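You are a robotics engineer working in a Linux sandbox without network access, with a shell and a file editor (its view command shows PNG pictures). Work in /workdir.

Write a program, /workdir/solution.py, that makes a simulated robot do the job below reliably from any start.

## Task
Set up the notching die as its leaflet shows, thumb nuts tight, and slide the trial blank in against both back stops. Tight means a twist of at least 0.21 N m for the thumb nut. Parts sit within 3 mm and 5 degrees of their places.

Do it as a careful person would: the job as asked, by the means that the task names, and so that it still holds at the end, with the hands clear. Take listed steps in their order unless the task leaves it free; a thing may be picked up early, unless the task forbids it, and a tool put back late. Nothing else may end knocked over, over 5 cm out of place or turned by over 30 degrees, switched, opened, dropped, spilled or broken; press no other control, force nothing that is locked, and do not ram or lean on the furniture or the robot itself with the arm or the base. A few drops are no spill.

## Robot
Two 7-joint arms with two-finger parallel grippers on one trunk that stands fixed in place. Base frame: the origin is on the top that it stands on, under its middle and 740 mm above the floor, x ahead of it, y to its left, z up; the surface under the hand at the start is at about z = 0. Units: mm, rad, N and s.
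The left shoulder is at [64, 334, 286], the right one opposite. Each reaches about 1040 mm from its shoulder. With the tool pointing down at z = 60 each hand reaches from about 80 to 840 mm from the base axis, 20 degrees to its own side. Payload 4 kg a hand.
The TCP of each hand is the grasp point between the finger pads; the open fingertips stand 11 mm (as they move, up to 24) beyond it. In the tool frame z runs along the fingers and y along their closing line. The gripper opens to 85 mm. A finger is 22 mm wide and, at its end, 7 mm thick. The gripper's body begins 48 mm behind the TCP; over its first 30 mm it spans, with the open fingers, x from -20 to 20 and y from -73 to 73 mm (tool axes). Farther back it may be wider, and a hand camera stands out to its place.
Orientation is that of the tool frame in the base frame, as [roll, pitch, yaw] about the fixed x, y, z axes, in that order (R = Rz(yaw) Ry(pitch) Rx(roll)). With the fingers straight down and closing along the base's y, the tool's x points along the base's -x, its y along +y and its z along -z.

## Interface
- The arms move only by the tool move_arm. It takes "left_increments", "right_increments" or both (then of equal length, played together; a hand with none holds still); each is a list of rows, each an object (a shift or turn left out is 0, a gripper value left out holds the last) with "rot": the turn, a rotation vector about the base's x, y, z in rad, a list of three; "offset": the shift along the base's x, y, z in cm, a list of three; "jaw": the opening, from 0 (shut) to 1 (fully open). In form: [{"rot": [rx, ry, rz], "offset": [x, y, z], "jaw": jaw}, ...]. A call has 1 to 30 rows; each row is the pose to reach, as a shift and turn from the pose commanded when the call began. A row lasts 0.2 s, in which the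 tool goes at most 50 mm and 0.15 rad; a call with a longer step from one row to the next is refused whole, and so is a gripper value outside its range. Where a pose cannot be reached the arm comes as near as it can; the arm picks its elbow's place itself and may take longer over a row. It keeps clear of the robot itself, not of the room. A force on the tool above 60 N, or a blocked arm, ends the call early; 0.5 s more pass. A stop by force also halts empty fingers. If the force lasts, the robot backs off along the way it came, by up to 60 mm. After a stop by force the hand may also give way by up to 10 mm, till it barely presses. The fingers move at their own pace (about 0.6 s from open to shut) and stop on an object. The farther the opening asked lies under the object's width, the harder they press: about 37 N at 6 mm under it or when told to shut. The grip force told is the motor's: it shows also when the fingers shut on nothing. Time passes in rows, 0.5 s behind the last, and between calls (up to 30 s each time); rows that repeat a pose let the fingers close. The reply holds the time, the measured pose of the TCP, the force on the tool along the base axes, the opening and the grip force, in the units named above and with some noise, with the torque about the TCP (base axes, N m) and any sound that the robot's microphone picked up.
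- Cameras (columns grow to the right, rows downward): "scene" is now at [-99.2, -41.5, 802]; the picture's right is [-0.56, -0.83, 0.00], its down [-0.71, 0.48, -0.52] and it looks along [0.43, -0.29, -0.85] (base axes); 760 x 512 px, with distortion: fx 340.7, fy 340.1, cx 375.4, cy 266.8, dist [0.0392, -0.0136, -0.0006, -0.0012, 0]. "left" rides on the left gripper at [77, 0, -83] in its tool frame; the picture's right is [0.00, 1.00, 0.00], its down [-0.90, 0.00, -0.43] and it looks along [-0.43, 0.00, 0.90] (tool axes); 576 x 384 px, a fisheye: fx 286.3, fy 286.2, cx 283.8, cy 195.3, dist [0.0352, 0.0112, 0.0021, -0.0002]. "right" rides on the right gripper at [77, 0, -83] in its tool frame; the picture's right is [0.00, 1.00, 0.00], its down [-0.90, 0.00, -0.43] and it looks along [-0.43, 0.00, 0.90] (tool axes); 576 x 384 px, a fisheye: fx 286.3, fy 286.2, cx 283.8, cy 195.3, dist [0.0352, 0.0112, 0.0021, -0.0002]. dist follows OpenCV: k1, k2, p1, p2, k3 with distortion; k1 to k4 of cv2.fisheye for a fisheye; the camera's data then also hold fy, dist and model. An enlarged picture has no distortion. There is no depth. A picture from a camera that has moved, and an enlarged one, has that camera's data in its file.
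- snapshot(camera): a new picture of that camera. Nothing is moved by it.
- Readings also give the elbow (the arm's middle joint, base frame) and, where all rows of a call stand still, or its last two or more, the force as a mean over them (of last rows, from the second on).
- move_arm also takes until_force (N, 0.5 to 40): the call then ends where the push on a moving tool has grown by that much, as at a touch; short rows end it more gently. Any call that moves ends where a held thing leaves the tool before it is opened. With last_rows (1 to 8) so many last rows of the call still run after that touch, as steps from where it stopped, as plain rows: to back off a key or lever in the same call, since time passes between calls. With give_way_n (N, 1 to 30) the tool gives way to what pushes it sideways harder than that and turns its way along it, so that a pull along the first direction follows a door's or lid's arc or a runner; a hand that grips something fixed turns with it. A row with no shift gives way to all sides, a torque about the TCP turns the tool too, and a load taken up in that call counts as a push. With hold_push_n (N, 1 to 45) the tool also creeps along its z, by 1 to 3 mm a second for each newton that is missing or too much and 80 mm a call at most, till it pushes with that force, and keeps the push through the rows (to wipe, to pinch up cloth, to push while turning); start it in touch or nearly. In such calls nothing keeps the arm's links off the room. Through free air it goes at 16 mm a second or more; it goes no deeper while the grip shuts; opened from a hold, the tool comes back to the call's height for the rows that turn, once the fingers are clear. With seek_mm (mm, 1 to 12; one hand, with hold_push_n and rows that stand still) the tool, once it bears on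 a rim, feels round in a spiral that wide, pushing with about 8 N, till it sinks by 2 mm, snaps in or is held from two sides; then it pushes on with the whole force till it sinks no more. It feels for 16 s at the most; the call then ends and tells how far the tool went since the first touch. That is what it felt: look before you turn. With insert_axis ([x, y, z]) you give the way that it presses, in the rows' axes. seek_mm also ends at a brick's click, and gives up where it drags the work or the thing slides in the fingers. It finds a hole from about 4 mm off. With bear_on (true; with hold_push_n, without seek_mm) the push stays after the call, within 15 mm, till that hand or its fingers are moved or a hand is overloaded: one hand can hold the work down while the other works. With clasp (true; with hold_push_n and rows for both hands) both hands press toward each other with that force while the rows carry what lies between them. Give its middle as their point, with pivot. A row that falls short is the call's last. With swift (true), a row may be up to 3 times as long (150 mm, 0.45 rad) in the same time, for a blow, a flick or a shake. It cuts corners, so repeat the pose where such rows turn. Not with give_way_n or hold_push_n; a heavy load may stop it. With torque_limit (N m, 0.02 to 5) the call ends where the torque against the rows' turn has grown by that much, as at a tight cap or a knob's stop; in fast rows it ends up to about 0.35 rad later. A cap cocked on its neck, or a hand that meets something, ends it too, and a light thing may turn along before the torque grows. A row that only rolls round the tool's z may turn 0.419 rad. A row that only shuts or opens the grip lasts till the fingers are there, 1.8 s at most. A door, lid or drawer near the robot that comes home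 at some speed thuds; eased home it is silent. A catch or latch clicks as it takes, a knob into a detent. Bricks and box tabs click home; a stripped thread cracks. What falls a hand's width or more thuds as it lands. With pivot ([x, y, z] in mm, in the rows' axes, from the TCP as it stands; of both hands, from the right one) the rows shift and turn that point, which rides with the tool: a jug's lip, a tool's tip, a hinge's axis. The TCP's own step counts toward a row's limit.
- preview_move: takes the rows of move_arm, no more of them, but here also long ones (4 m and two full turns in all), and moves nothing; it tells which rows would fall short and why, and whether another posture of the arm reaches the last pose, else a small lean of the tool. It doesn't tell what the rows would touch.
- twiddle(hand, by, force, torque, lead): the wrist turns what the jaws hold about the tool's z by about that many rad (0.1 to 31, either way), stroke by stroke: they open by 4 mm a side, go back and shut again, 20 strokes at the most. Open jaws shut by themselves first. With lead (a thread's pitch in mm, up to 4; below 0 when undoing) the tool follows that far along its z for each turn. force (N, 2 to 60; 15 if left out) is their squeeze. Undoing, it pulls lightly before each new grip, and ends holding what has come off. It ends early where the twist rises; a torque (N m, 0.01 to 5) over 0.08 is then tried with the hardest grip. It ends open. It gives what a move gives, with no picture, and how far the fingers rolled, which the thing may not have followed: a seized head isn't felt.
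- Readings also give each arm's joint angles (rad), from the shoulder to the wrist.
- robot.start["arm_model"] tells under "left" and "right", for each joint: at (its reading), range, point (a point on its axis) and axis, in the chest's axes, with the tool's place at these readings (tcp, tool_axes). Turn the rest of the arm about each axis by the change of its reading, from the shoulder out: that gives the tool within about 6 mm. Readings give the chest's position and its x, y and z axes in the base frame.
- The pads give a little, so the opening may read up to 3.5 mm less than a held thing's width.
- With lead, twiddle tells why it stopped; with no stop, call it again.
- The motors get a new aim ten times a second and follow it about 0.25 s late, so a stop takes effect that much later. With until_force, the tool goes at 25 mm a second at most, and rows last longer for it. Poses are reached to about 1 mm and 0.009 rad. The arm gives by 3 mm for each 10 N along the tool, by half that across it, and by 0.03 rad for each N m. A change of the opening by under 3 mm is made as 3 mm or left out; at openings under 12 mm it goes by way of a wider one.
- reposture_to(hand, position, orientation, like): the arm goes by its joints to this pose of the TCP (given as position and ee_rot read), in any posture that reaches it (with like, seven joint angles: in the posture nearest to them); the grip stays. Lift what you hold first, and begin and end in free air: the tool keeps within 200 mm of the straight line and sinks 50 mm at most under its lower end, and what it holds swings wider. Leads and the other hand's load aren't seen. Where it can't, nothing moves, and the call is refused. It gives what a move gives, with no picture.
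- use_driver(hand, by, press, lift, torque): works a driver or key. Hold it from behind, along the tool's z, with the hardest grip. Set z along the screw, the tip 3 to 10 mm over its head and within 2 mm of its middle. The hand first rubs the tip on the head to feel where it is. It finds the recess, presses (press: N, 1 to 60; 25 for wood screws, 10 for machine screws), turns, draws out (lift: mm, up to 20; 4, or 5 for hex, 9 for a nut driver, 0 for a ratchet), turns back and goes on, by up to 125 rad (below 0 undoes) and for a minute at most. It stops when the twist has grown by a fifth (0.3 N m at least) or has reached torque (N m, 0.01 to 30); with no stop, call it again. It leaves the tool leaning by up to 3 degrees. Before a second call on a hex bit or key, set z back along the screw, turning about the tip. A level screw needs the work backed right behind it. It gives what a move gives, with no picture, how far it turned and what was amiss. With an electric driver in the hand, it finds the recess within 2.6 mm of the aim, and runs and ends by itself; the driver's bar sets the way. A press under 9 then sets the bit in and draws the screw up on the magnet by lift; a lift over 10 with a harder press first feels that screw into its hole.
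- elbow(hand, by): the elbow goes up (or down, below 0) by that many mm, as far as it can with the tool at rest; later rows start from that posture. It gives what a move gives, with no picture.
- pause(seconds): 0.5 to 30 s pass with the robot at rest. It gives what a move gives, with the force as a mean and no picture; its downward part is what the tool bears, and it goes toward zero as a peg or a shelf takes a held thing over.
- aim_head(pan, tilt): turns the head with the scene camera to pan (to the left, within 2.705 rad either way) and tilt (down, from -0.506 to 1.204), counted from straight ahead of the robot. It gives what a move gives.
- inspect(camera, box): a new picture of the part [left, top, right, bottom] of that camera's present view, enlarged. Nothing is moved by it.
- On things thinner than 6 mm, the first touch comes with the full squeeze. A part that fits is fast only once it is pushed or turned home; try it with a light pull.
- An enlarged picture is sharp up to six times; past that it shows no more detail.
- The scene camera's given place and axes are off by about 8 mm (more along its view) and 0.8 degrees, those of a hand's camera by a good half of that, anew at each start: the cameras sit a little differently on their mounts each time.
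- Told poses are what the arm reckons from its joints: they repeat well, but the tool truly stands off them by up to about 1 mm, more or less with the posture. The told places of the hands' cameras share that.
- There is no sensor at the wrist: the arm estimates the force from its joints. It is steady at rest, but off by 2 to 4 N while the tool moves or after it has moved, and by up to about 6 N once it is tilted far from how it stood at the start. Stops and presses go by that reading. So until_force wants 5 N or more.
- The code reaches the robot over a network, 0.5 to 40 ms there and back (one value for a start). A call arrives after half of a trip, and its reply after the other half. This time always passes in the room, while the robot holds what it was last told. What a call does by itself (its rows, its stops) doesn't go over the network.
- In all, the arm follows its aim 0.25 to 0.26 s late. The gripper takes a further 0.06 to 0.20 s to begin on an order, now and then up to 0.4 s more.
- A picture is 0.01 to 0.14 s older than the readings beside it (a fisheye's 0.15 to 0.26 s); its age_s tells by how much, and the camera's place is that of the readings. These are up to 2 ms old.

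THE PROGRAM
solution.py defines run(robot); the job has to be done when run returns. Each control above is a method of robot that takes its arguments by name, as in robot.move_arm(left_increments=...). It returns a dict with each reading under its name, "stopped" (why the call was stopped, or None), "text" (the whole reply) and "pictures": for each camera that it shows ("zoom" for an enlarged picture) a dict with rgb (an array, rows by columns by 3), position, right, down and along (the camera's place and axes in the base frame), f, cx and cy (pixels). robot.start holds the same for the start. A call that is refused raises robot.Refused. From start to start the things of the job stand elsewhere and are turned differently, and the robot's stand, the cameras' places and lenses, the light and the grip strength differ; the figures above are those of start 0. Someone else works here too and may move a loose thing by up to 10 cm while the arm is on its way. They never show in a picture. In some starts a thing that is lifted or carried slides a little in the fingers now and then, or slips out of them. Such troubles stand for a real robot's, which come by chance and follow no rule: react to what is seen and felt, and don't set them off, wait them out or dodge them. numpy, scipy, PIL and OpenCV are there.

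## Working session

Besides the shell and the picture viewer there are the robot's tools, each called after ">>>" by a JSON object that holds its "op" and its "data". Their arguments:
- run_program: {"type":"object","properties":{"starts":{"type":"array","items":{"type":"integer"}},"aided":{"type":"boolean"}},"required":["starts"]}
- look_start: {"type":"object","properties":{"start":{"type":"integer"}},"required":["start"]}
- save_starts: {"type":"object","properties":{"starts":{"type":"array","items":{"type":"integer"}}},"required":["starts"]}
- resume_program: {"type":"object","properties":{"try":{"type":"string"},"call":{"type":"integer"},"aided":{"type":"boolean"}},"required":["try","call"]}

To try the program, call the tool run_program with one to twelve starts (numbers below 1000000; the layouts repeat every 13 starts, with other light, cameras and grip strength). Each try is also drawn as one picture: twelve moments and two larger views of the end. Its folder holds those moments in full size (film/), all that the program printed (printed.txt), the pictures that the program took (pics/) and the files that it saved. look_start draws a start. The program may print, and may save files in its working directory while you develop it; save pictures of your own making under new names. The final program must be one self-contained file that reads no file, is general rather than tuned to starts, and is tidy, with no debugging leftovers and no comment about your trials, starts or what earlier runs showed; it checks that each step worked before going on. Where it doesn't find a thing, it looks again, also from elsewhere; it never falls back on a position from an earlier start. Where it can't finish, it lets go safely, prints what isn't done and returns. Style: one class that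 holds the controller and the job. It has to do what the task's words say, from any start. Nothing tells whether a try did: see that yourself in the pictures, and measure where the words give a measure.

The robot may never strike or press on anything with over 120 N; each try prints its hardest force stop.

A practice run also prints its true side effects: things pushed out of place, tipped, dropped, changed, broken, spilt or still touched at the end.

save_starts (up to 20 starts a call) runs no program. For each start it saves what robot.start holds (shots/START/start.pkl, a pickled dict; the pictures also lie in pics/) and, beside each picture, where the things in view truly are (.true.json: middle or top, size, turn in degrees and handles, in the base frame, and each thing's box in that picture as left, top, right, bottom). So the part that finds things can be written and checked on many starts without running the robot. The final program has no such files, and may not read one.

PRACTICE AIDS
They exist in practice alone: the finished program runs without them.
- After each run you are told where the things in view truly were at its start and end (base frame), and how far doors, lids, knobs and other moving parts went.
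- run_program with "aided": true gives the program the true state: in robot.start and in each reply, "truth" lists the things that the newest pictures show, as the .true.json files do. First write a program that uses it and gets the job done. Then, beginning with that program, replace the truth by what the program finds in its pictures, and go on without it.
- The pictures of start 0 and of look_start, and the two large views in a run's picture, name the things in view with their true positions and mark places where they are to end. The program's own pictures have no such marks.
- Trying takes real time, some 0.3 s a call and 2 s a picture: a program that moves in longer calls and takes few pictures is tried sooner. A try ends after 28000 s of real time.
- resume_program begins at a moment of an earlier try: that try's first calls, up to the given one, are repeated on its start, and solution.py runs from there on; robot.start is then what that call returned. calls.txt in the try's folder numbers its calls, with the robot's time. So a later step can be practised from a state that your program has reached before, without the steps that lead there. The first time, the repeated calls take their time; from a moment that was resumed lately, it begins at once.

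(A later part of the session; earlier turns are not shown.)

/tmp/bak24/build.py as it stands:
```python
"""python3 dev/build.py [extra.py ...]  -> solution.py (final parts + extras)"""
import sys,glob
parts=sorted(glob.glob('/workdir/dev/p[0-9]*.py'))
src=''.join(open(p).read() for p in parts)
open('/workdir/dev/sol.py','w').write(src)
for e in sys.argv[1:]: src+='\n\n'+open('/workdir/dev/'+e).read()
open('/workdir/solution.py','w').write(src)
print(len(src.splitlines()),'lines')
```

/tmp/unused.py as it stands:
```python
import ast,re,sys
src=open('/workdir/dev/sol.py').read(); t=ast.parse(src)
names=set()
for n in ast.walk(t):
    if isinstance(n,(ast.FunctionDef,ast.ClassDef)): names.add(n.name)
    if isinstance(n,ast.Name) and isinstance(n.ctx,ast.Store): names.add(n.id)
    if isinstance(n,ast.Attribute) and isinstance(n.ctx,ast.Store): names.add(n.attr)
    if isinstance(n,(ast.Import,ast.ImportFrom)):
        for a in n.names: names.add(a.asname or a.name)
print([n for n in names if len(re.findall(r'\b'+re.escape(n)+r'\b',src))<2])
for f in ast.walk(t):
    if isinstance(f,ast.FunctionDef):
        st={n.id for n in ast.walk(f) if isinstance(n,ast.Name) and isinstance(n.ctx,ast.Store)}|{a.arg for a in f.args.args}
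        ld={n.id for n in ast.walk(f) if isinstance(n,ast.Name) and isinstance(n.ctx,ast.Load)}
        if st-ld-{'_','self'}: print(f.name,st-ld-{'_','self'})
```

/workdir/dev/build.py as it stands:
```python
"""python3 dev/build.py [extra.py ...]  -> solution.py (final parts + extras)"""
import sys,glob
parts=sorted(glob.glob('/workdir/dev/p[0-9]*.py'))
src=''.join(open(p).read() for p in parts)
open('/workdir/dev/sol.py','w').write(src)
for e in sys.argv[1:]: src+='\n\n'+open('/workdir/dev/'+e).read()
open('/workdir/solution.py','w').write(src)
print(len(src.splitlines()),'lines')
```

```bash
cd /workdir; python3 dev/build.py dbg.py; mkdir -p dev/bak30; cp dev/p[0-9]*.py dev/bak30/
```

```text
2538 lines
```

>>> {"op": "run_program", "data": {"starts": [259,260,261,262,263,264,265,266,267,268]}}

```text
start 259: the program ran to its end; ended at 1831 s after 670 calls; force stops 0; side effects: none; picture: runs/045_start259/film.png
truly, at the start (base frame, mm): die insert middle [214.0, 189.0, 7.0], turned -19.0 degrees; die insert middle [119.0, 228.0, 7.0], turned -177.0 degrees; die insert middle [212.0, 71.0, 7.0], turned 111.0 degrees; die insert middle [265.0, -255.0, 7.0], turned 18.0 degrees; back stop middle [172.0, -141.0, 20.0], turned -107.0 degrees; side gauge middle [469.0, 462.0, 4.0], turned -143.0 degrees; stripper bar middle [328.0, 412.0, 5.0], turned -13.0 degrees; back stop middle [447.0, -200.0, 15.0], turned 41.0 degrees; side gauge middle [378.0, -246.0, 4.0], turned 171.0 degrees; stripper bar middle [303.0, -47.0, 5.0], turned 90.0 degrees; trial blank middle [202.0, 452.0, 40.0], turned -77.0 degrees; thumb nut middle [432.0, -48.0, 8.0], turned -137.0 degrees; thumb nut middle [407.0, -135.0, 8.0], turned 166.0 degrees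; die leaflet middle [621.0, 97.0, 133.0], turned -90.0 degrees; blank stand middle [217.0, 455.0, 20.0], turned -77.0 degrees
truly, at the end (base frame, mm): die insert middle [274.0, 265.0, 57.0], turned 90.0 degrees; die insert middle [274.0, 75.0, 57.0], turned -90.0 degrees; die insert middle [388.0, 265.0, 57.0], turned 90.0 degrees; die insert middle [388.0, 75.0, 57.0], turned -90.0 degrees; back stop middle [399.0, 131.0, 66.0], turned -107.0 degrees; side gauge middle [331.0, 277.0, 68.0], turned 90.0 degrees; stripper bar middle [332.0, 73.0, 77.0], turned -90.0 degrees; back stop middle [399.0, 210.0, 66.0], turned -19.0 degrees; side gauge middle [331.0, 63.0, 68.0], turned -90.0 degrees; stripper bar middle [331.0, 267.0, 77.0], turned 90.0 degrees; trial blank middle [332.0, 169.0, 65.0], turned -90.0 degrees; thumb nut middle [331.0, 277.0, 89.0], turned -112.0 degrees; thumb nut middle [331.0, 63.0, 89.0], turned 126.0 degrees; folded work shirt middle [250.0, -602.0, 29.0], turned -89.0 degrees; clamp nut middle [236.0, 685.0, 9.0], turned 90.0 degrees; clamp nut middle [236.0, 625.0, 9.0], turned 90.0 degrees
A nut is down; the twist read 0.38 N m.
A nut is down; the twist read 0.35 N m.
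The die is set up and the blank is in.

start 260: the program ran to its end; ended at 1503 s after 634 calls; force stops 0; side effects: none; picture: runs/045_start260/film.png
truly, at the start (base frame, mm): die insert middle [57.0, -241.0, 7.0], turned -126.0 degrees; die insert middle [145.0, -406.0, 7.0], turned 179.0 degrees; die insert middle [198.0, -974.0, 7.0], turned 176.0 degrees; die insert middle [437.0, -870.0, 7.0], turned -43.0 degrees; back stop middle [285.0, -801.0, 15.0], turned 131.0 degrees; side gauge middle [554.0, -100.0, 4.0], turned 147.0 degrees; stripper bar middle [520.0, -261.0, 5.0], turned -90.0 degrees; back stop middle [467.0, -963.0, 15.0], turned -61.0 degrees; side gauge middle [160.0, -742.0, 4.0], turned -83.0 degrees; stripper bar middle [351.0, -764.0, 5.0], turned 0.0 degrees; trial blank middle [322.0, -246.0, 40.0], turned -115.0 degrees; thumb nut middle [169.0, -623.0, 8.0], turned 99.0 degrees; thumb nut middle [452.0, -697.0, 8.0], turned -48.0 degrees; clamp washer middle [301.0, -72.0, 15.0], turned -90.0 degrees; hairpin strap middle [371.0, -45.0, 6.0], turned -90.0 degrees; clamp washer middle [301.0, -18.0, 15.0], turned -90.0 degrees
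truly, at the end (base frame, mm): die insert middle [274.0, -435.0, 57.0], turned 90.0 degrees; die insert middle [388.0, -435.0, 57.0], turned 90.0 degrees; die insert middle [388.0, -625.0, 57.0], turned -91.0 degrees; die insert middle [274.0, -625.0, 57.0], turned -90.0 degrees; back stop middle [399.0, -570.0, 66.0], turned 11.0 degrees; side gauge middle [331.0, -424.0, 68.0], turned 90.0 degrees; stripper bar middle [331.0, -627.0, 77.0], turned -90.0 degrees; back stop middle [399.0, -490.0, 66.0], turned 178.0 degrees; side gauge middle [331.0, -637.0, 68.0], turned -90.0 degrees; stripper bar middle [331.0, -434.0, 77.0], turned 90.0 degrees; trial blank middle [332.0, -530.0, 65.0], turned 90.0 degrees; thumb nut middle [331.0, -637.0, 89.0], turned -28.0 degrees; thumb nut middle [331.0, -423.0, 89.0], turned 59.0 degrees; piercing die middle [256.0, 495.0, 15.0], turned -90.0 degrees
A nut is down; the twist read 0.44 N m.
A nut is down; the twist read 0.45 N m.
The die is set up and the blank is in.

start 261: the program ran to its end; ended at 1668 s after 639 calls; force stops 0; side effects: none; picture: runs/045_start261/film.png
truly, at the start (base frame, mm): die insert middle [159.0, 205.0, 7.0], turned -98.0 degrees; die insert middle [292.0, 548.0, 7.0], turned 17.0 degrees; die insert middle [442.0, -167.0, 7.0], turned 43.0 degrees; die insert middle [430.0, 4.0, 7.0], turned 39.0 degrees; back stop middle [173.0, -43.0, 15.0], turned 85.0 degrees; side gauge middle [565.0, 535.0, 4.0], turned 167.0 degrees; stripper bar middle [423.0, 421.0, 5.0], turned 32.0 degrees; back stop middle [149.0, -210.0, 15.0], turned -100.0 degrees; side gauge middle [89.0, -142.0, 4.0], turned 74.0 degrees; stripper bar middle [182.0, 56.0, 5.0], turned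 25.0 degrees; trial blank middle [253.0, 426.0, 40.0], turned -98.0 degrees; thumb nut middle [329.0, -45.0, 8.0], turned 106.0 degrees; thumb nut middle [276.0, -72.0, 8.0], turned 81.0 degrees; die leaflet middle [603.0, 150.0, 133.0], turned -87.0 degrees; hairpin strap middle [439.0, 655.0, 6.0], turned -90.0 degrees; stop holder middle [291.0, -165.0, 9.0], turned -90.0 degrees
truly, at the end (base frame, mm): die insert middle [274.0, 75.0, 57.0], turned -90.0 degrees; die insert middle [388.0, 75.0, 57.0], turned -91.0 degrees; die insert middle [274.0, 265.0, 57.0], turned 90.0 degrees; die insert middle [388.0, 265.0, 57.0], turned 90.0 degrees; back stop middle [399.0, 211.0, 66.0], turned -165.0 degrees; side gauge middle [331.0, 63.0, 68.0], turned -90.0 degrees; stripper bar middle [330.0, 266.0, 77.0], turned 90.0 degrees; back stop middle [399.0, 131.0, 66.0], turned 47.0 degrees; side gauge middle [331.0, 276.0, 68.0], turned 90.0 degrees; stripper bar middle [331.0, 74.0, 77.0], turned -90.0 degrees; trial blank middle [332.0, 171.0, 65.0], turned -90.0 degrees; thumb nut middle [331.0, 64.0, 89.0], turned -142.0 degrees; thumb nut middle [331.0, 277.0, 89.0], turned 102.0 degrees; folded work shirt middle [250.0, -602.0, 29.0], turned -89.0 degrees; clamp nut middle [236.0, 685.0, 9.0], turned 90.0 degrees; clamp nut middle [236.0, 625.0, 9.0], turned 90.0 degrees
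A nut is down; the twist read 0.30 N m.
A nut is down; the twist read 0.32 N m.
The die is set up and the blank is in.

start 262: the program ran to its end; ended at 1736 s after 686 calls; force stops 0; side effects: none; picture: runs/045_start262/film.png
truly, at the start (base frame, mm): die insert middle [119.0, 211.0, 7.0], turned 142.0 degrees; die insert middle [167.0, 393.0, 7.0], turned 81.0 degrees; die insert middle [72.0, -125.0, 7.0], turned -156.0 degrees; die insert middle [149.0, 14.0, 7.0], turned 39.0 degrees; back stop middle [237.0, -31.0, 15.0], turned -13.0 degrees; side gauge middle [622.0, 481.0, 4.0], turned 39.0 degrees; stripper bar middle [473.0, 426.0, 5.0], turned -12.0 degrees; back stop middle [376.0, -252.0, 15.0], turned 27.0 degrees; side gauge middle [460.0, -168.0, 4.0], turned 101.0 degrees; stripper bar middle [362.0, -49.0, 5.0], turned 1.0 degrees; trial blank middle [284.0, 467.0, 40.0], turned -60.0 degrees; thumb nut middle [482.0, -53.0, 8.0], turned -48.0 degrees; thumb nut middle [190.0, -54.0, 8.0], turned 88.0 degrees; die leaflet middle [627.0, 166.0, 133.0], turned -91.0 degrees; stop holder middle [291.0, -165.0, 9.0], turned -90.0 degrees; blank stand middle [297.0, 474.0, 20.0], turned -60.0 degrees
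truly, at the end (base frame, mm): die insert middle [388.0, 265.0, 57.0], turned 90.0 degrees; die insert middle [388.0, 75.0, 57.0], turned -90.0 degrees; die insert middle [274.0, 75.0, 57.0], turned -90.0 degrees; die insert middle [274.0, 266.0, 57.0], turned 90.0 degrees; back stop middle [399.0, 210.0, 66.0], turned -104.0 degrees; side gauge middle [331.0, 277.0, 68.0], turned -90.0 degrees; stripper bar middle [331.0, 73.0, 77.0], turned -90.0 degrees; back stop middle [399.0, 130.0, 66.0], turned 57.0 degrees; side gauge middle [331.0, 63.0, 68.0], turned 90.0 degrees; stripper bar middle [331.0, 267.0, 77.0], turned 90.0 degrees; trial blank middle [332.0, 170.0, 65.0], turned -90.0 degrees; thumb nut middle [331.0, 277.0, 89.0], turned 42.0 degrees; thumb nut middle [331.0, 64.0, 89.0], turned 113.0 degrees; folded work shirt middle [250.0, -602.0, 29.0], turned -89.0 degrees; clamp nut middle [236.0, 685.0, 9.0], turned 90.0 degrees; clamp nut middle [236.0, 625.0, 9.0], turned 90.0 degrees
A nut is down; the twist read 0.31 N m.
A nut is down; the twist read 0.32 N m.
The die is set up and the blank is in.

start 263: the program ran to its end; ended at 1569 s after 641 calls; force stops 0; side effects: none; picture: runs/045_start263/film.png
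truly, at the start (base frame, mm): die insert middle [121.0, -219.0, 7.0], turned -142.0 degrees; die insert middle [152.0, -376.0, 7.0], turned -33.0 degrees; die insert middle [116.0, -483.0, 7.0], turned 138.0 degrees; die insert middle [64.0, -762.0, 7.0], turned 167.0 degrees; back stop middle [283.0, -820.0, 15.0], turned -77.0 degrees; side gauge middle [538.0, -235.0, 4.0], turned 155.0 degrees; stripper bar middle [407.0, -340.0, 5.0], turned 162.0 degrees; back stop middle [284.0, -873.0, 15.0], turned -78.0 degrees; side gauge middle [432.0, -746.0, 4.0], turned -168.0 degrees; stripper bar middle [353.0, -843.0, 5.0], turned -1.0 degrees; trial blank middle [276.0, -300.0, 40.0], turned -75.0 degrees; thumb nut middle [189.0, -742.0, 8.0], turned 58.0 degrees; thumb nut middle [135.0, -824.0, 8.0], turned 120.0 degrees; stop holder middle [241.0, -915.0, 9.0], turned -90.0 degrees; hairpin strap middle [389.0, -95.0, 6.0], turned -90.0 degrees; clamping leaflet middle [547.0, 170.0, 133.0], turned -90.0 degrees
truly, at the end (base frame, mm): die insert middle [338.0, -485.0, 57.0], turned 90.0 degrees; die insert middle [338.0, -675.0, 57.0], turned -90.0 degrees; die insert middle [224.0, -485.0, 57.0], turned 90.0 degrees; die insert middle [224.0, -675.0, 57.0], turned -90.0 degrees; back stop middle [349.0, -620.0, 66.0], turned -169.0 degrees; side gauge middle [282.0, -687.0, 68.0], turned 90.0 degrees; stripper bar middle [282.0, -483.0, 77.0], turned 90.0 degrees; back stop middle [349.0, -539.0, 66.0], turned 38.0 degrees; side gauge middle [282.0, -473.0, 68.0], turned -90.0 degrees; stripper bar middle [282.0, -677.0, 77.0], turned -90.0 degrees; trial blank middle [282.0, -580.0, 65.0], turned -90.0 degrees; thumb nut middle [281.0, -473.0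, 89.0], turned 106.0 degrees; thumb nut middle [281.0, -686.0, 89.0], turned 103.0 degrees; piercing die middle [206.0, 445.0, 15.0], turned -90.0 degrees
A nut is down; the twist read 0.41 N m.
A nut is down; the twist read 0.49 N m.
The die is set up and the blank is in.

start 264: the program ran to its end; ended at 1623 s after 618 calls; force stops 0; side effects: none; picture: runs/045_start264/film.png
truly, at the start (base frame, mm): die insert middle [232.0, 566.0, 7.0], turned 68.0 degrees; die insert middle [158.0, 300.0, 7.0], turned 177.0 degrees; die insert middle [199.0, 362.0, 7.0], turned -22.0 degrees; die insert middle [187.0, -96.0, 7.0], turned 82.0 degrees; back stop middle [243.0, 21.0, 15.0], turned -31.0 degrees; side gauge middle [617.0, 503.0, 4.0], turned 170.0 degrees; stripper bar middle [450.0, 360.0, 5.0], turned -146.0 degrees; back stop middle [236.0, -205.0, 15.0], turned 24.0 degrees; side gauge middle [105.0, 40.0, 4.0], turned -179.0 degrees; stripper bar middle [389.0, -93.0, 5.0], turned -155.0 degrees; trial blank middle [289.0, 446.0, 40.0], turned -101.0 degrees; thumb nut middle [231.0, 123.0, 8.0], turned -6.0 degrees; thumb nut middle [194.0, -6.0, 8.0], turned 37.0 degrees; die leaflet middle [629.0, 182.0, 133.0], turned -89.0 degrees; stop holder middle [291.0, -165.0, 9.0], turned -90.0 degrees; blank stand middle [303.0, 443.0, 20.0], turned -101.0 degrees
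truly, at the end (base frame, mm): die insert middle [274.0, 75.0, 57.0], turned -90.0 degrees; die insert middle [388.0, 265.0, 57.0], turned 90.0 degrees; die insert middle [388.0, 75.0, 57.0], turned -90.0 degrees; die insert middle [274.0, 266.0, 57.0], turned 90.0 degrees; back stop middle [399.0, 211.0, 66.0], turned -36.0 degrees; side gauge middle [331.0, 276.0, 68.0], turned 90.0 degrees; stripper bar middle [331.0, 267.0, 77.0], turned 90.0 degrees; back stop middle [399.0, 130.0, 66.0], turned 50.0 degrees; side gauge middle [331.0, 64.0, 68.0], turned 90.0 degrees; stripper bar middle [331.0, 74.0, 77.0], turned -90.0 degrees; trial blank middle [332.0, 170.0, 65.0], turned -90.0 degrees; thumb nut middle [331.0, 277.0, 89.0], turned 31.0 degrees; thumb nut middle [331.0, 64.0, 89.0], turned 43.0 degrees; folded work shirt middle [250.0, -602.0, 29.0], turned -89.0 degrees; clamp nut middle [236.0, 685.0, 9.0], turned 90.0 degrees; clamp nut middle [236.0, 625.0, 9.0], turned 90.0 degrees
A nut is down; the twist read 0.54 N m.
A nut is down; the twist read 0.60 N m.
The die is set up and the blank is in.

start 265: the program ran to its end; ended at 1500 s after 625 calls; force stops 0; side effects: none; picture: runs/045_start265/film.png
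truly, at the start (base frame, mm): die insert middle [214.0, -504.0, 7.0], turned 0.0 degrees; die insert middle [403.0, -148.0, 7.0], turned 4.0 degrees; die insert middle [194.0, -429.0, 7.0], turned -161.0 degrees; die insert middle [186.0, -639.0, 7.0], turned 142.0 degrees; back stop middle [212.0, -742.0, 15.0], turned -39.0 degrees; side gauge middle [635.0, -250.0, 4.0], turned 36.0 degrees; stripper bar middle [197.0, -306.0, 5.0], turned 92.0 degrees; back stop middle [104.0, -900.0, 15.0], turned -130.0 degrees; side gauge middle [461.0, -870.0, 4.0], turned -105.0 degrees; stripper bar middle [73.0, -753.0, 5.0], turned 69.0 degrees; trial blank middle [340.0, -252.0, 40.0], turned -95.0 degrees; thumb nut middle [272.0, -704.0, 8.0], turned 75.0 degrees; thumb nut middle [256.0, -767.0, 8.0], turned 71.0 degrees; hairpin strap middle [439.0, -45.0, 6.0], turned -90.0 degrees; hairpin strap middle [371.0, -45.0, 6.0], turned -90.0 degrees; clamping leaflet middle [597.0, 220.0, 133.0], turned -90.0 degrees
truly, at the end (base frame, mm): die insert middle [274.0, -625.0, 57.0], turned -90.0 degrees; die insert middle [388.0, -625.0, 57.0], turned -90.0 degrees; die insert middle [274.0, -435.0, 57.0], turned 90.0 degrees; die insert middle [388.0, -435.0, 57.0], turned 90.0 degrees; back stop middle [399.0, -490.0, 66.0], turned 47.0 degrees; side gauge middle [331.0, -637.0, 68.0], turned -90.0 degrees; stripper bar middle [331.0, -627.0, 77.0], turned -90.0 degrees; back stop middle [399.0, -570.0, 66.0], turned 138.0 degrees; side gauge middle [331.0, -423.0, 68.0], turned 90.0 degrees; stripper bar middle [332.0, -433.0, 77.0], turned 90.0 degrees; trial blank middle [332.0, -530.0, 65.0], turned 90.0 degrees; thumb nut middle [331.0, -637.0, 89.0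], turned 59.0 degrees; thumb nut middle [331.0, -423.0, 89.0], turned 87.0 degrees; piercing die middle [256.0, 495.0, 15.0], turned -90.0 degrees
A nut is down; the twist read 0.49 N m.
A nut is down; the twist read 0.47 N m.
The die is set up and the blank is in.

start 266: the program ran to its end; ended at 1620 s after 629 calls; force stops 0; side effects: none; picture: runs/045_start266/film.png
truly, at the start (base frame, mm): die insert middle [194.0, 364.0, 7.0], turned 0.0 degrees; die insert middle [126.0, 469.0, 7.0], turned 136.0 degrees; die insert middle [463.0, -21.0, 7.0], turned 123.0 degrees; die insert middle [213.0, -228.0, 7.0], turned -1.0 degrees; back stop middle [175.0, -3.0, 15.0], turned 149.0 degrees; side gauge middle [578.0, 478.0, 4.0], turned -54.0 degrees; stripper bar middle [441.0, 407.0, 5.0], turned 0.0 degrees; back stop middle [217.0, -91.0, 15.0], turned -72.0 degrees; side gauge middle [465.0, -198.0, 4.0], turned -175.0 degrees; stripper bar middle [373.0, -44.0, 5.0], turned -10.0 degrees; trial blank middle [335.0, 462.0, 40.0], turned -88.0 degrees; thumb nut middle [202.0, 102.0, 8.0], turned -150.0 degrees; thumb nut middle [194.0, 38.0, 8.0], turned 97.0 degrees; blank stand middle [350.0, 462.0, 20.0], turned -88.0 degrees; hairpin strap middle [439.0, 655.0, 6.0], turned -90.0 degrees; hairpin strap middle [371.0, 655.0, 6.0], turned -90.0 degrees
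truly, at the end (base frame, mm): die insert middle [274.0, 265.0, 57.0], turned 90.0 degrees; die insert middle [388.0, 265.0, 57.0], turned 90.0 degrees; die insert middle [274.0, 75.0, 57.0], turned -90.0 degrees; die insert middle [388.0, 75.0, 57.0], turned -90.0 degrees; back stop middle [399.0, 210.0, 66.0], turned 147.0 degrees; side gauge middle [331.0, 277.0, 68.0], turned -90.0 degrees; stripper bar middle [331.0, 267.0, 77.0], turned 90.0 degrees; back stop middle [399.0, 130.0, 66.0], turned 78.0 degrees; side gauge middle [331.0, 64.0, 68.0], turned -90.0 degrees; stripper bar middle [331.0, 73.0, 77.0], turned -90.0 degrees; trial blank middle [332.0, 171.0, 65.0], turned -90.0 degrees; thumb nut middle [331.0, 277.0, 89.0], turned -162.0 degrees; thumb nut middle [331.0, 63.0, 89.0], turned -6.0 degrees; folded work shirt middle [250.0, -602.0, 29.0], turned -89.0 degrees; clamp nut middle [236.0, 685.0, 9.0], turned 90.0 degrees; clamp nut middle [236.0, 625.0, 9.0], turned 90.0 degrees
A nut is down; the twist read 0.47 N m.
A nut is down; the twist read 0.42 N m.
The die is set up and the blank is in.

start 267: the program ran to its end; ended at 1436 s after 605 calls; force stops 0; side effects: none; picture: runs/045_start267/film.png
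truly, at the start (base frame, mm): die insert middle [219.0, -514.0, 7.0], turned 58.0 degrees; die insert middle [49.0, -441.0, 7.0], turned -150.0 degrees; die insert middle [195.0, -626.0, 7.0], turned 74.0 degrees; die insert middle [149.0, -454.0, 7.0], turned 43.0 degrees; back stop middle [223.0, -787.0, 7.0], turned 97.0 degrees; side gauge middle [438.0, -156.0, 4.0], turned 81.0 degrees; stripper bar middle [535.0, -252.0, 5.0], turned 111.0 degrees; back stop middle [80.0, -822.0, 15.0], turned -4.0 degrees; side gauge middle [379.0, -969.0, 4.0], turned -158.0 degrees; stripper bar middle [459.0, -622.0, 5.0], turned -166.0 degrees; trial blank middle [250.0, -241.0, 40.0], turned -64.0 degrees; thumb nut middle [442.0, -746.0, 8.0], turned 52.0 degrees; thumb nut middle [242.0, -717.0, 8.0], turned -126.0 degrees; stop holder middle [272.0, -824.0, 9.0], turned -85.0 degrees; hairpin strap middle [439.0, -45.0, 6.0], turned -90.0 degrees; hairpin strap middle [371.0, -45.0, 6.0], turned -90.0 degrees
truly, at the end (base frame, mm): die insert middle [389.0, -435.0, 57.0], turned 90.0 degrees; die insert middle [388.0, -625.0, 57.0], turned -90.0 degrees; die insert middle [274.0, -625.0, 57.0], turned -90.0 degrees; die insert middle [274.0, -434.0, 57.0], turned 90.0 degrees; back stop middle [399.0, -570.0, 66.0], turned -12.0 degrees; side gauge middle [332.0, -424.0, 68.0], turned -90.0 degrees; stripper bar middle [331.0, -433.0, 77.0], turned 90.0 degrees; back stop middle [399.0, -490.0, 66.0], turned 116.0 degrees; side gauge middle [332.0, -637.0, 68.0], turned -90.0 degrees; stripper bar middle [332.0, -627.0, 77.0], turned -90.0 degrees; trial blank middle [332.0, -530.0, 65.0], turned -90.0 degrees; thumb nut middle [331.0, -636.0, 89.0],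 turned 98.0 degrees; thumb nut middle [331.0, -423.0, 89.0], turned -110.0 degrees; stop holder middle [272.0, -824.0, 9.0], turned -85.0 degrees; piercing die middle [256.0, 495.0, 15.0], turned -90.0 degrees
A nut is down; the twist read 0.43 N m.
A nut is down; the twist read 0.47 N m.
The die is set up and the blank is in.

start 268: the program ran to its end; ended at 1731 s after 677 calls; force stops 0; side effects: none; picture: runs/045_start268/film.png
truly, at the start (base frame, mm): die insert middle [171.0, 232.0, 7.0], turned 2.0 degrees; die insert middle [300.0, 370.0, 7.0], turned 166.0 degrees; die insert middle [108.0, -3.0, 7.0], turned 158.0 degrees; die insert middle [378.0, -282.0, 7.0], turned 57.0 degrees; back stop middle [278.0, -54.0, 7.0], turned -64.0 degrees; side gauge middle [441.0, 174.0, 4.0], turned -16.0 degrees; stripper bar middle [181.0, 457.0, 5.0], turned -148.0 degrees; back stop middle [330.0, -147.0, 15.0], turned 53.0 degrees; side gauge middle [105.0, -176.0, 4.0], turned 108.0 degrees; stripper bar middle [426.0, -149.0, 5.0], turned 58.0 degrees; trial blank middle [394.0, 456.0, 40.0], turned -73.0 degrees; thumb nut middle [203.0, 165.0, 8.0], turned 77.0 degrees; thumb nut middle [199.0, 80.0, 8.0], turned 30.0 degrees; stop holder middle [250.0, -104.0, 9.0], turned -63.0 degrees; blank stand middle [408.0, 460.0, 20.0], turned -73.0 degrees; die leaflet middle [630.0, 170.0, 133.0], turned -90.0 degrees
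truly, at the end (base frame, mm): die insert middle [274.0, 265.0, 57.0], turned 90.0 degrees; die insert middle [388.0, 75.0, 57.0], turned -90.0 degrees; die insert middle [274.0, 75.0, 57.0], turned -90.0 degrees; die insert middle [388.0, 265.0, 57.0], turned 90.0 degrees; back stop middle [399.0, 210.0, 66.0], turned -54.0 degrees; side gauge middle [331.0, 277.0, 68.0], turned -90.0 degrees; stripper bar middle [332.0, 74.0, 77.0], turned -90.0 degrees; back stop middle [399.0, 130.0, 66.0], turned -12.0 degrees; side gauge middle [331.0, 64.0, 68.0], turned 90.0 degrees; stripper bar middle [331.0, 267.0, 77.0], turned 90.0 degrees; trial blank middle [332.0, 170.0, 65.0], turned -90.0 degrees; thumb nut middle [331.0, 277.0, 89.0], turned 7.0 degrees; thumb nut middle [331.0, 63.0, 89.0], turned 50.0 degrees; folded work shirt middle [250.0, -602.0, 29.0], turned -89.0 degrees; clamp nut middle [236.0, 685.0, 9.0], turned 90.0 degrees; clamp nut middle [236.0, 625.0, 9.0], turned 90.0 degrees
A nut is down; the twist read 0.43 N m.
A nut is down; the twist read 0.37 N m.
The die is set up and the blank is in.
```

```bash
cd /workdir; grep -v "A nut\|The die is set" runs/045_*/printed.txt; for r in runs/045_*; do echo "$r $(grep -c 'pick False' $r/trace.txt) $(grep -c REFUSED $r/trace.txt) $(grep -c '>> drag' $r/trace.txt) $(grep -c '>> set_aside' $r/trace.txt) $(grep -c 'FAIL' $r/trace.txt)"; done; grep -h FAIL runs/045_*/trace.txt
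```

```text
runs/045_start259 2 3 0 1 0
runs/045_start260 4 1 0 0 1
runs/045_start261 2 1 0 0 0
runs/045_start262 3 6 0 0 0
runs/045_start263 2 0 0 0 1
runs/045_start264 0 0 1 0 0
runs/045_start265 1 0 1 0 1
runs/045_start266 3 0 0 0 0
runs/045_start267 1 0 1 0 1
runs/045_start268 1 1 3 0 0
<< FAIL calibrate no hand can get a view of the place
<< FAIL calibrate no hand can get a view of the place
<< FAIL calibrate no hand can get a view of the place
<< FAIL calibrate no hand can get a view of the place
```

View /workdir/runs/045_start268/film.png

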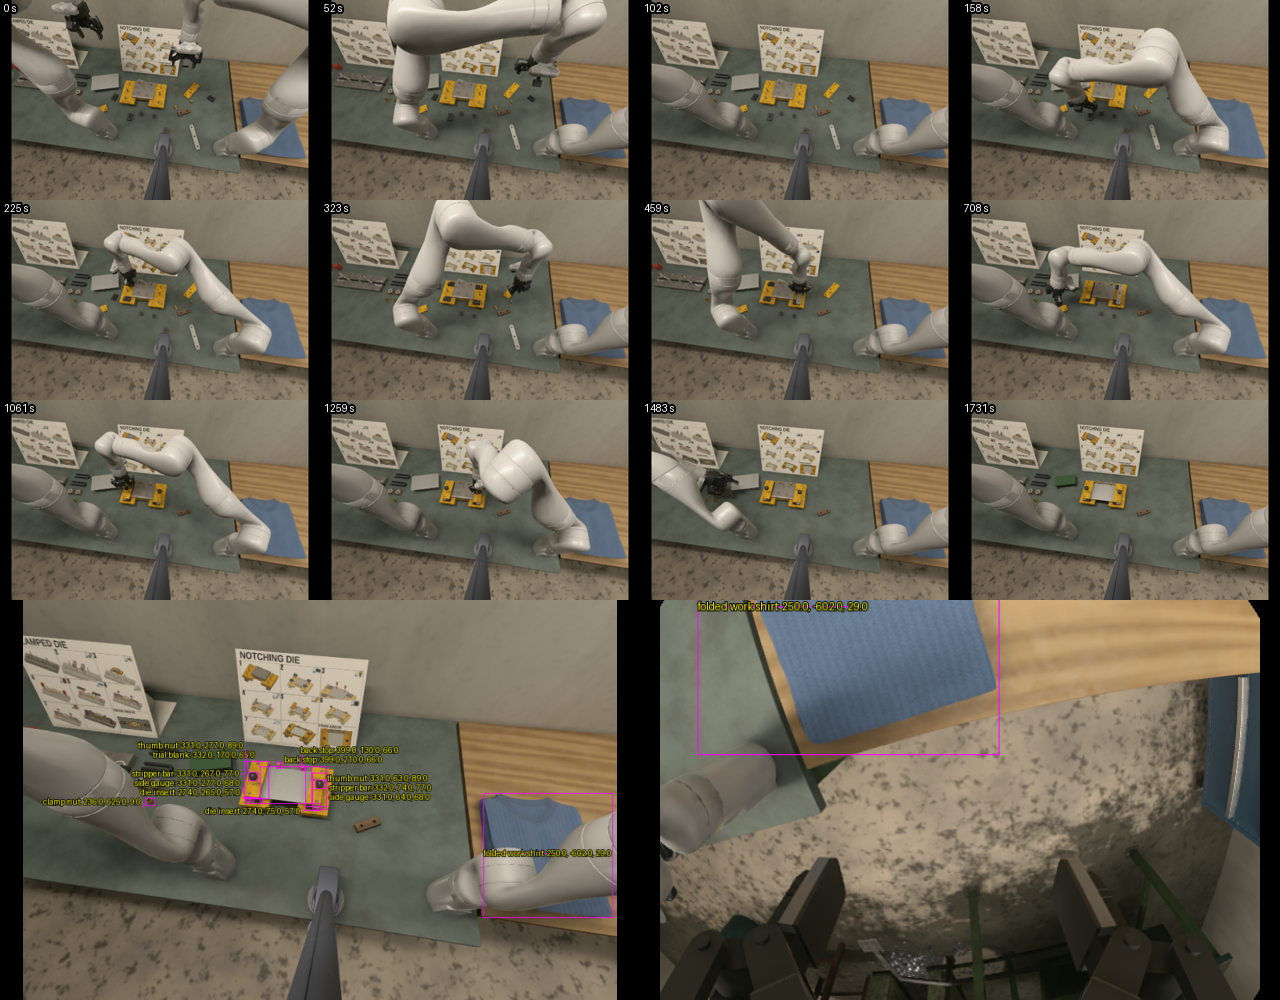

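```bash
cd /workdir; python3 dev/build.py; cmp solution.py dev/sol.py && echo same; awk 'length>120' solution.py; python3 /tmp/unused.py; python3 -m pyflakes solution.py 2>&1 | head; grep -n "open(\|pickle\|truth\|trace\|print(" solution.py; sed -n 1,32p solution.py; cp solution.py dev/final_a.py
```

```text
2469 lines
same
['run', '__init__']
python3.13: No module named pyflakes
402:def footprint(bodies, grow):
413:    covered = footprint(cornered, 0)[:121:3, :121:3].astype(np.uint8)
1203:        self.stuff &= ~self.mat & ~footprint(self.bodies(), 4)
1204:        unknown = ~largest(broad(self.mat | footprint(self.bodies(), 12), 26))
1594:        heights = np.max([footprint([body], 0) * body.corners[:, 2].max() for body in bodies if body.reach > 25], 0)
1631:        own = footprint(placed(SHAPES[thing.kind].bodies, thing.pose), 14) & ~self.stuff
1633:        return distance_to(~gaps | self.stuff | footprint(self.bodies(thing), 0))
1798:        self.mat |= footprint(placed(SHAPES[kind].bodies, thing.pose), 0) & ~self.stuff
1816:        free = (self.free_bench(thing) > 0) | footprint(placed(SHAPES[thing.kind].bodies, thing.pose), 3)
1820:            free |= footprint(placed(SHAPES["blank"].bodies, pose), 9) & ~footprint(stands, 0)
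2042:        print(f"A nut is down; the twist read {twist:.2f} N m.")
2196:        self.mat |= footprint(placed(SHAPES["blank"].bodies, blank.pose), 0) & ~self.stuff & (GRID[..., 0] > self.edge)
2425:                print(f"Trying again, since {mishap}.")
2458:            print("The die is set up and the blank is in.")
2460:            print(f"Stopped, since {reason}. Not done: {', '.join(self.undone)}.")
"""Sets up the notching die as its leaflet shows and slides the trial blank in.

Lengths are in mm, angles in rad, poses are 4 x 4 matrices in the base frame. The die's own
frame lies on the bench midway between the two studs, with x towards the back stops.
"""
from contextlib import suppress
from functools import lru_cache
from itertools import product
from types import SimpleNamespace

import cv2
import numpy as np
from scipy import ndimage
from scipy.optimize import least_squares
from scipy.sparse import coo_matrix
from scipy.sparse.csgraph import dijkstra
from scipy.spatial import ConvexHull
from scipy.spatial.transform import Rotation

# ---------------------------------------------------------------------------- rigid motions

X, Y, Z = np.eye(3)


def turn(axis, angle=1.0):
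    pose = np.eye(4)
    pose[:3, :3] = cv2.Rodrigues(np.asarray(axis, float) * angle)[0]
    return pose


def shift(x=0.0, y=0.0, z=0.0):
    pose = np.eye(4)
```

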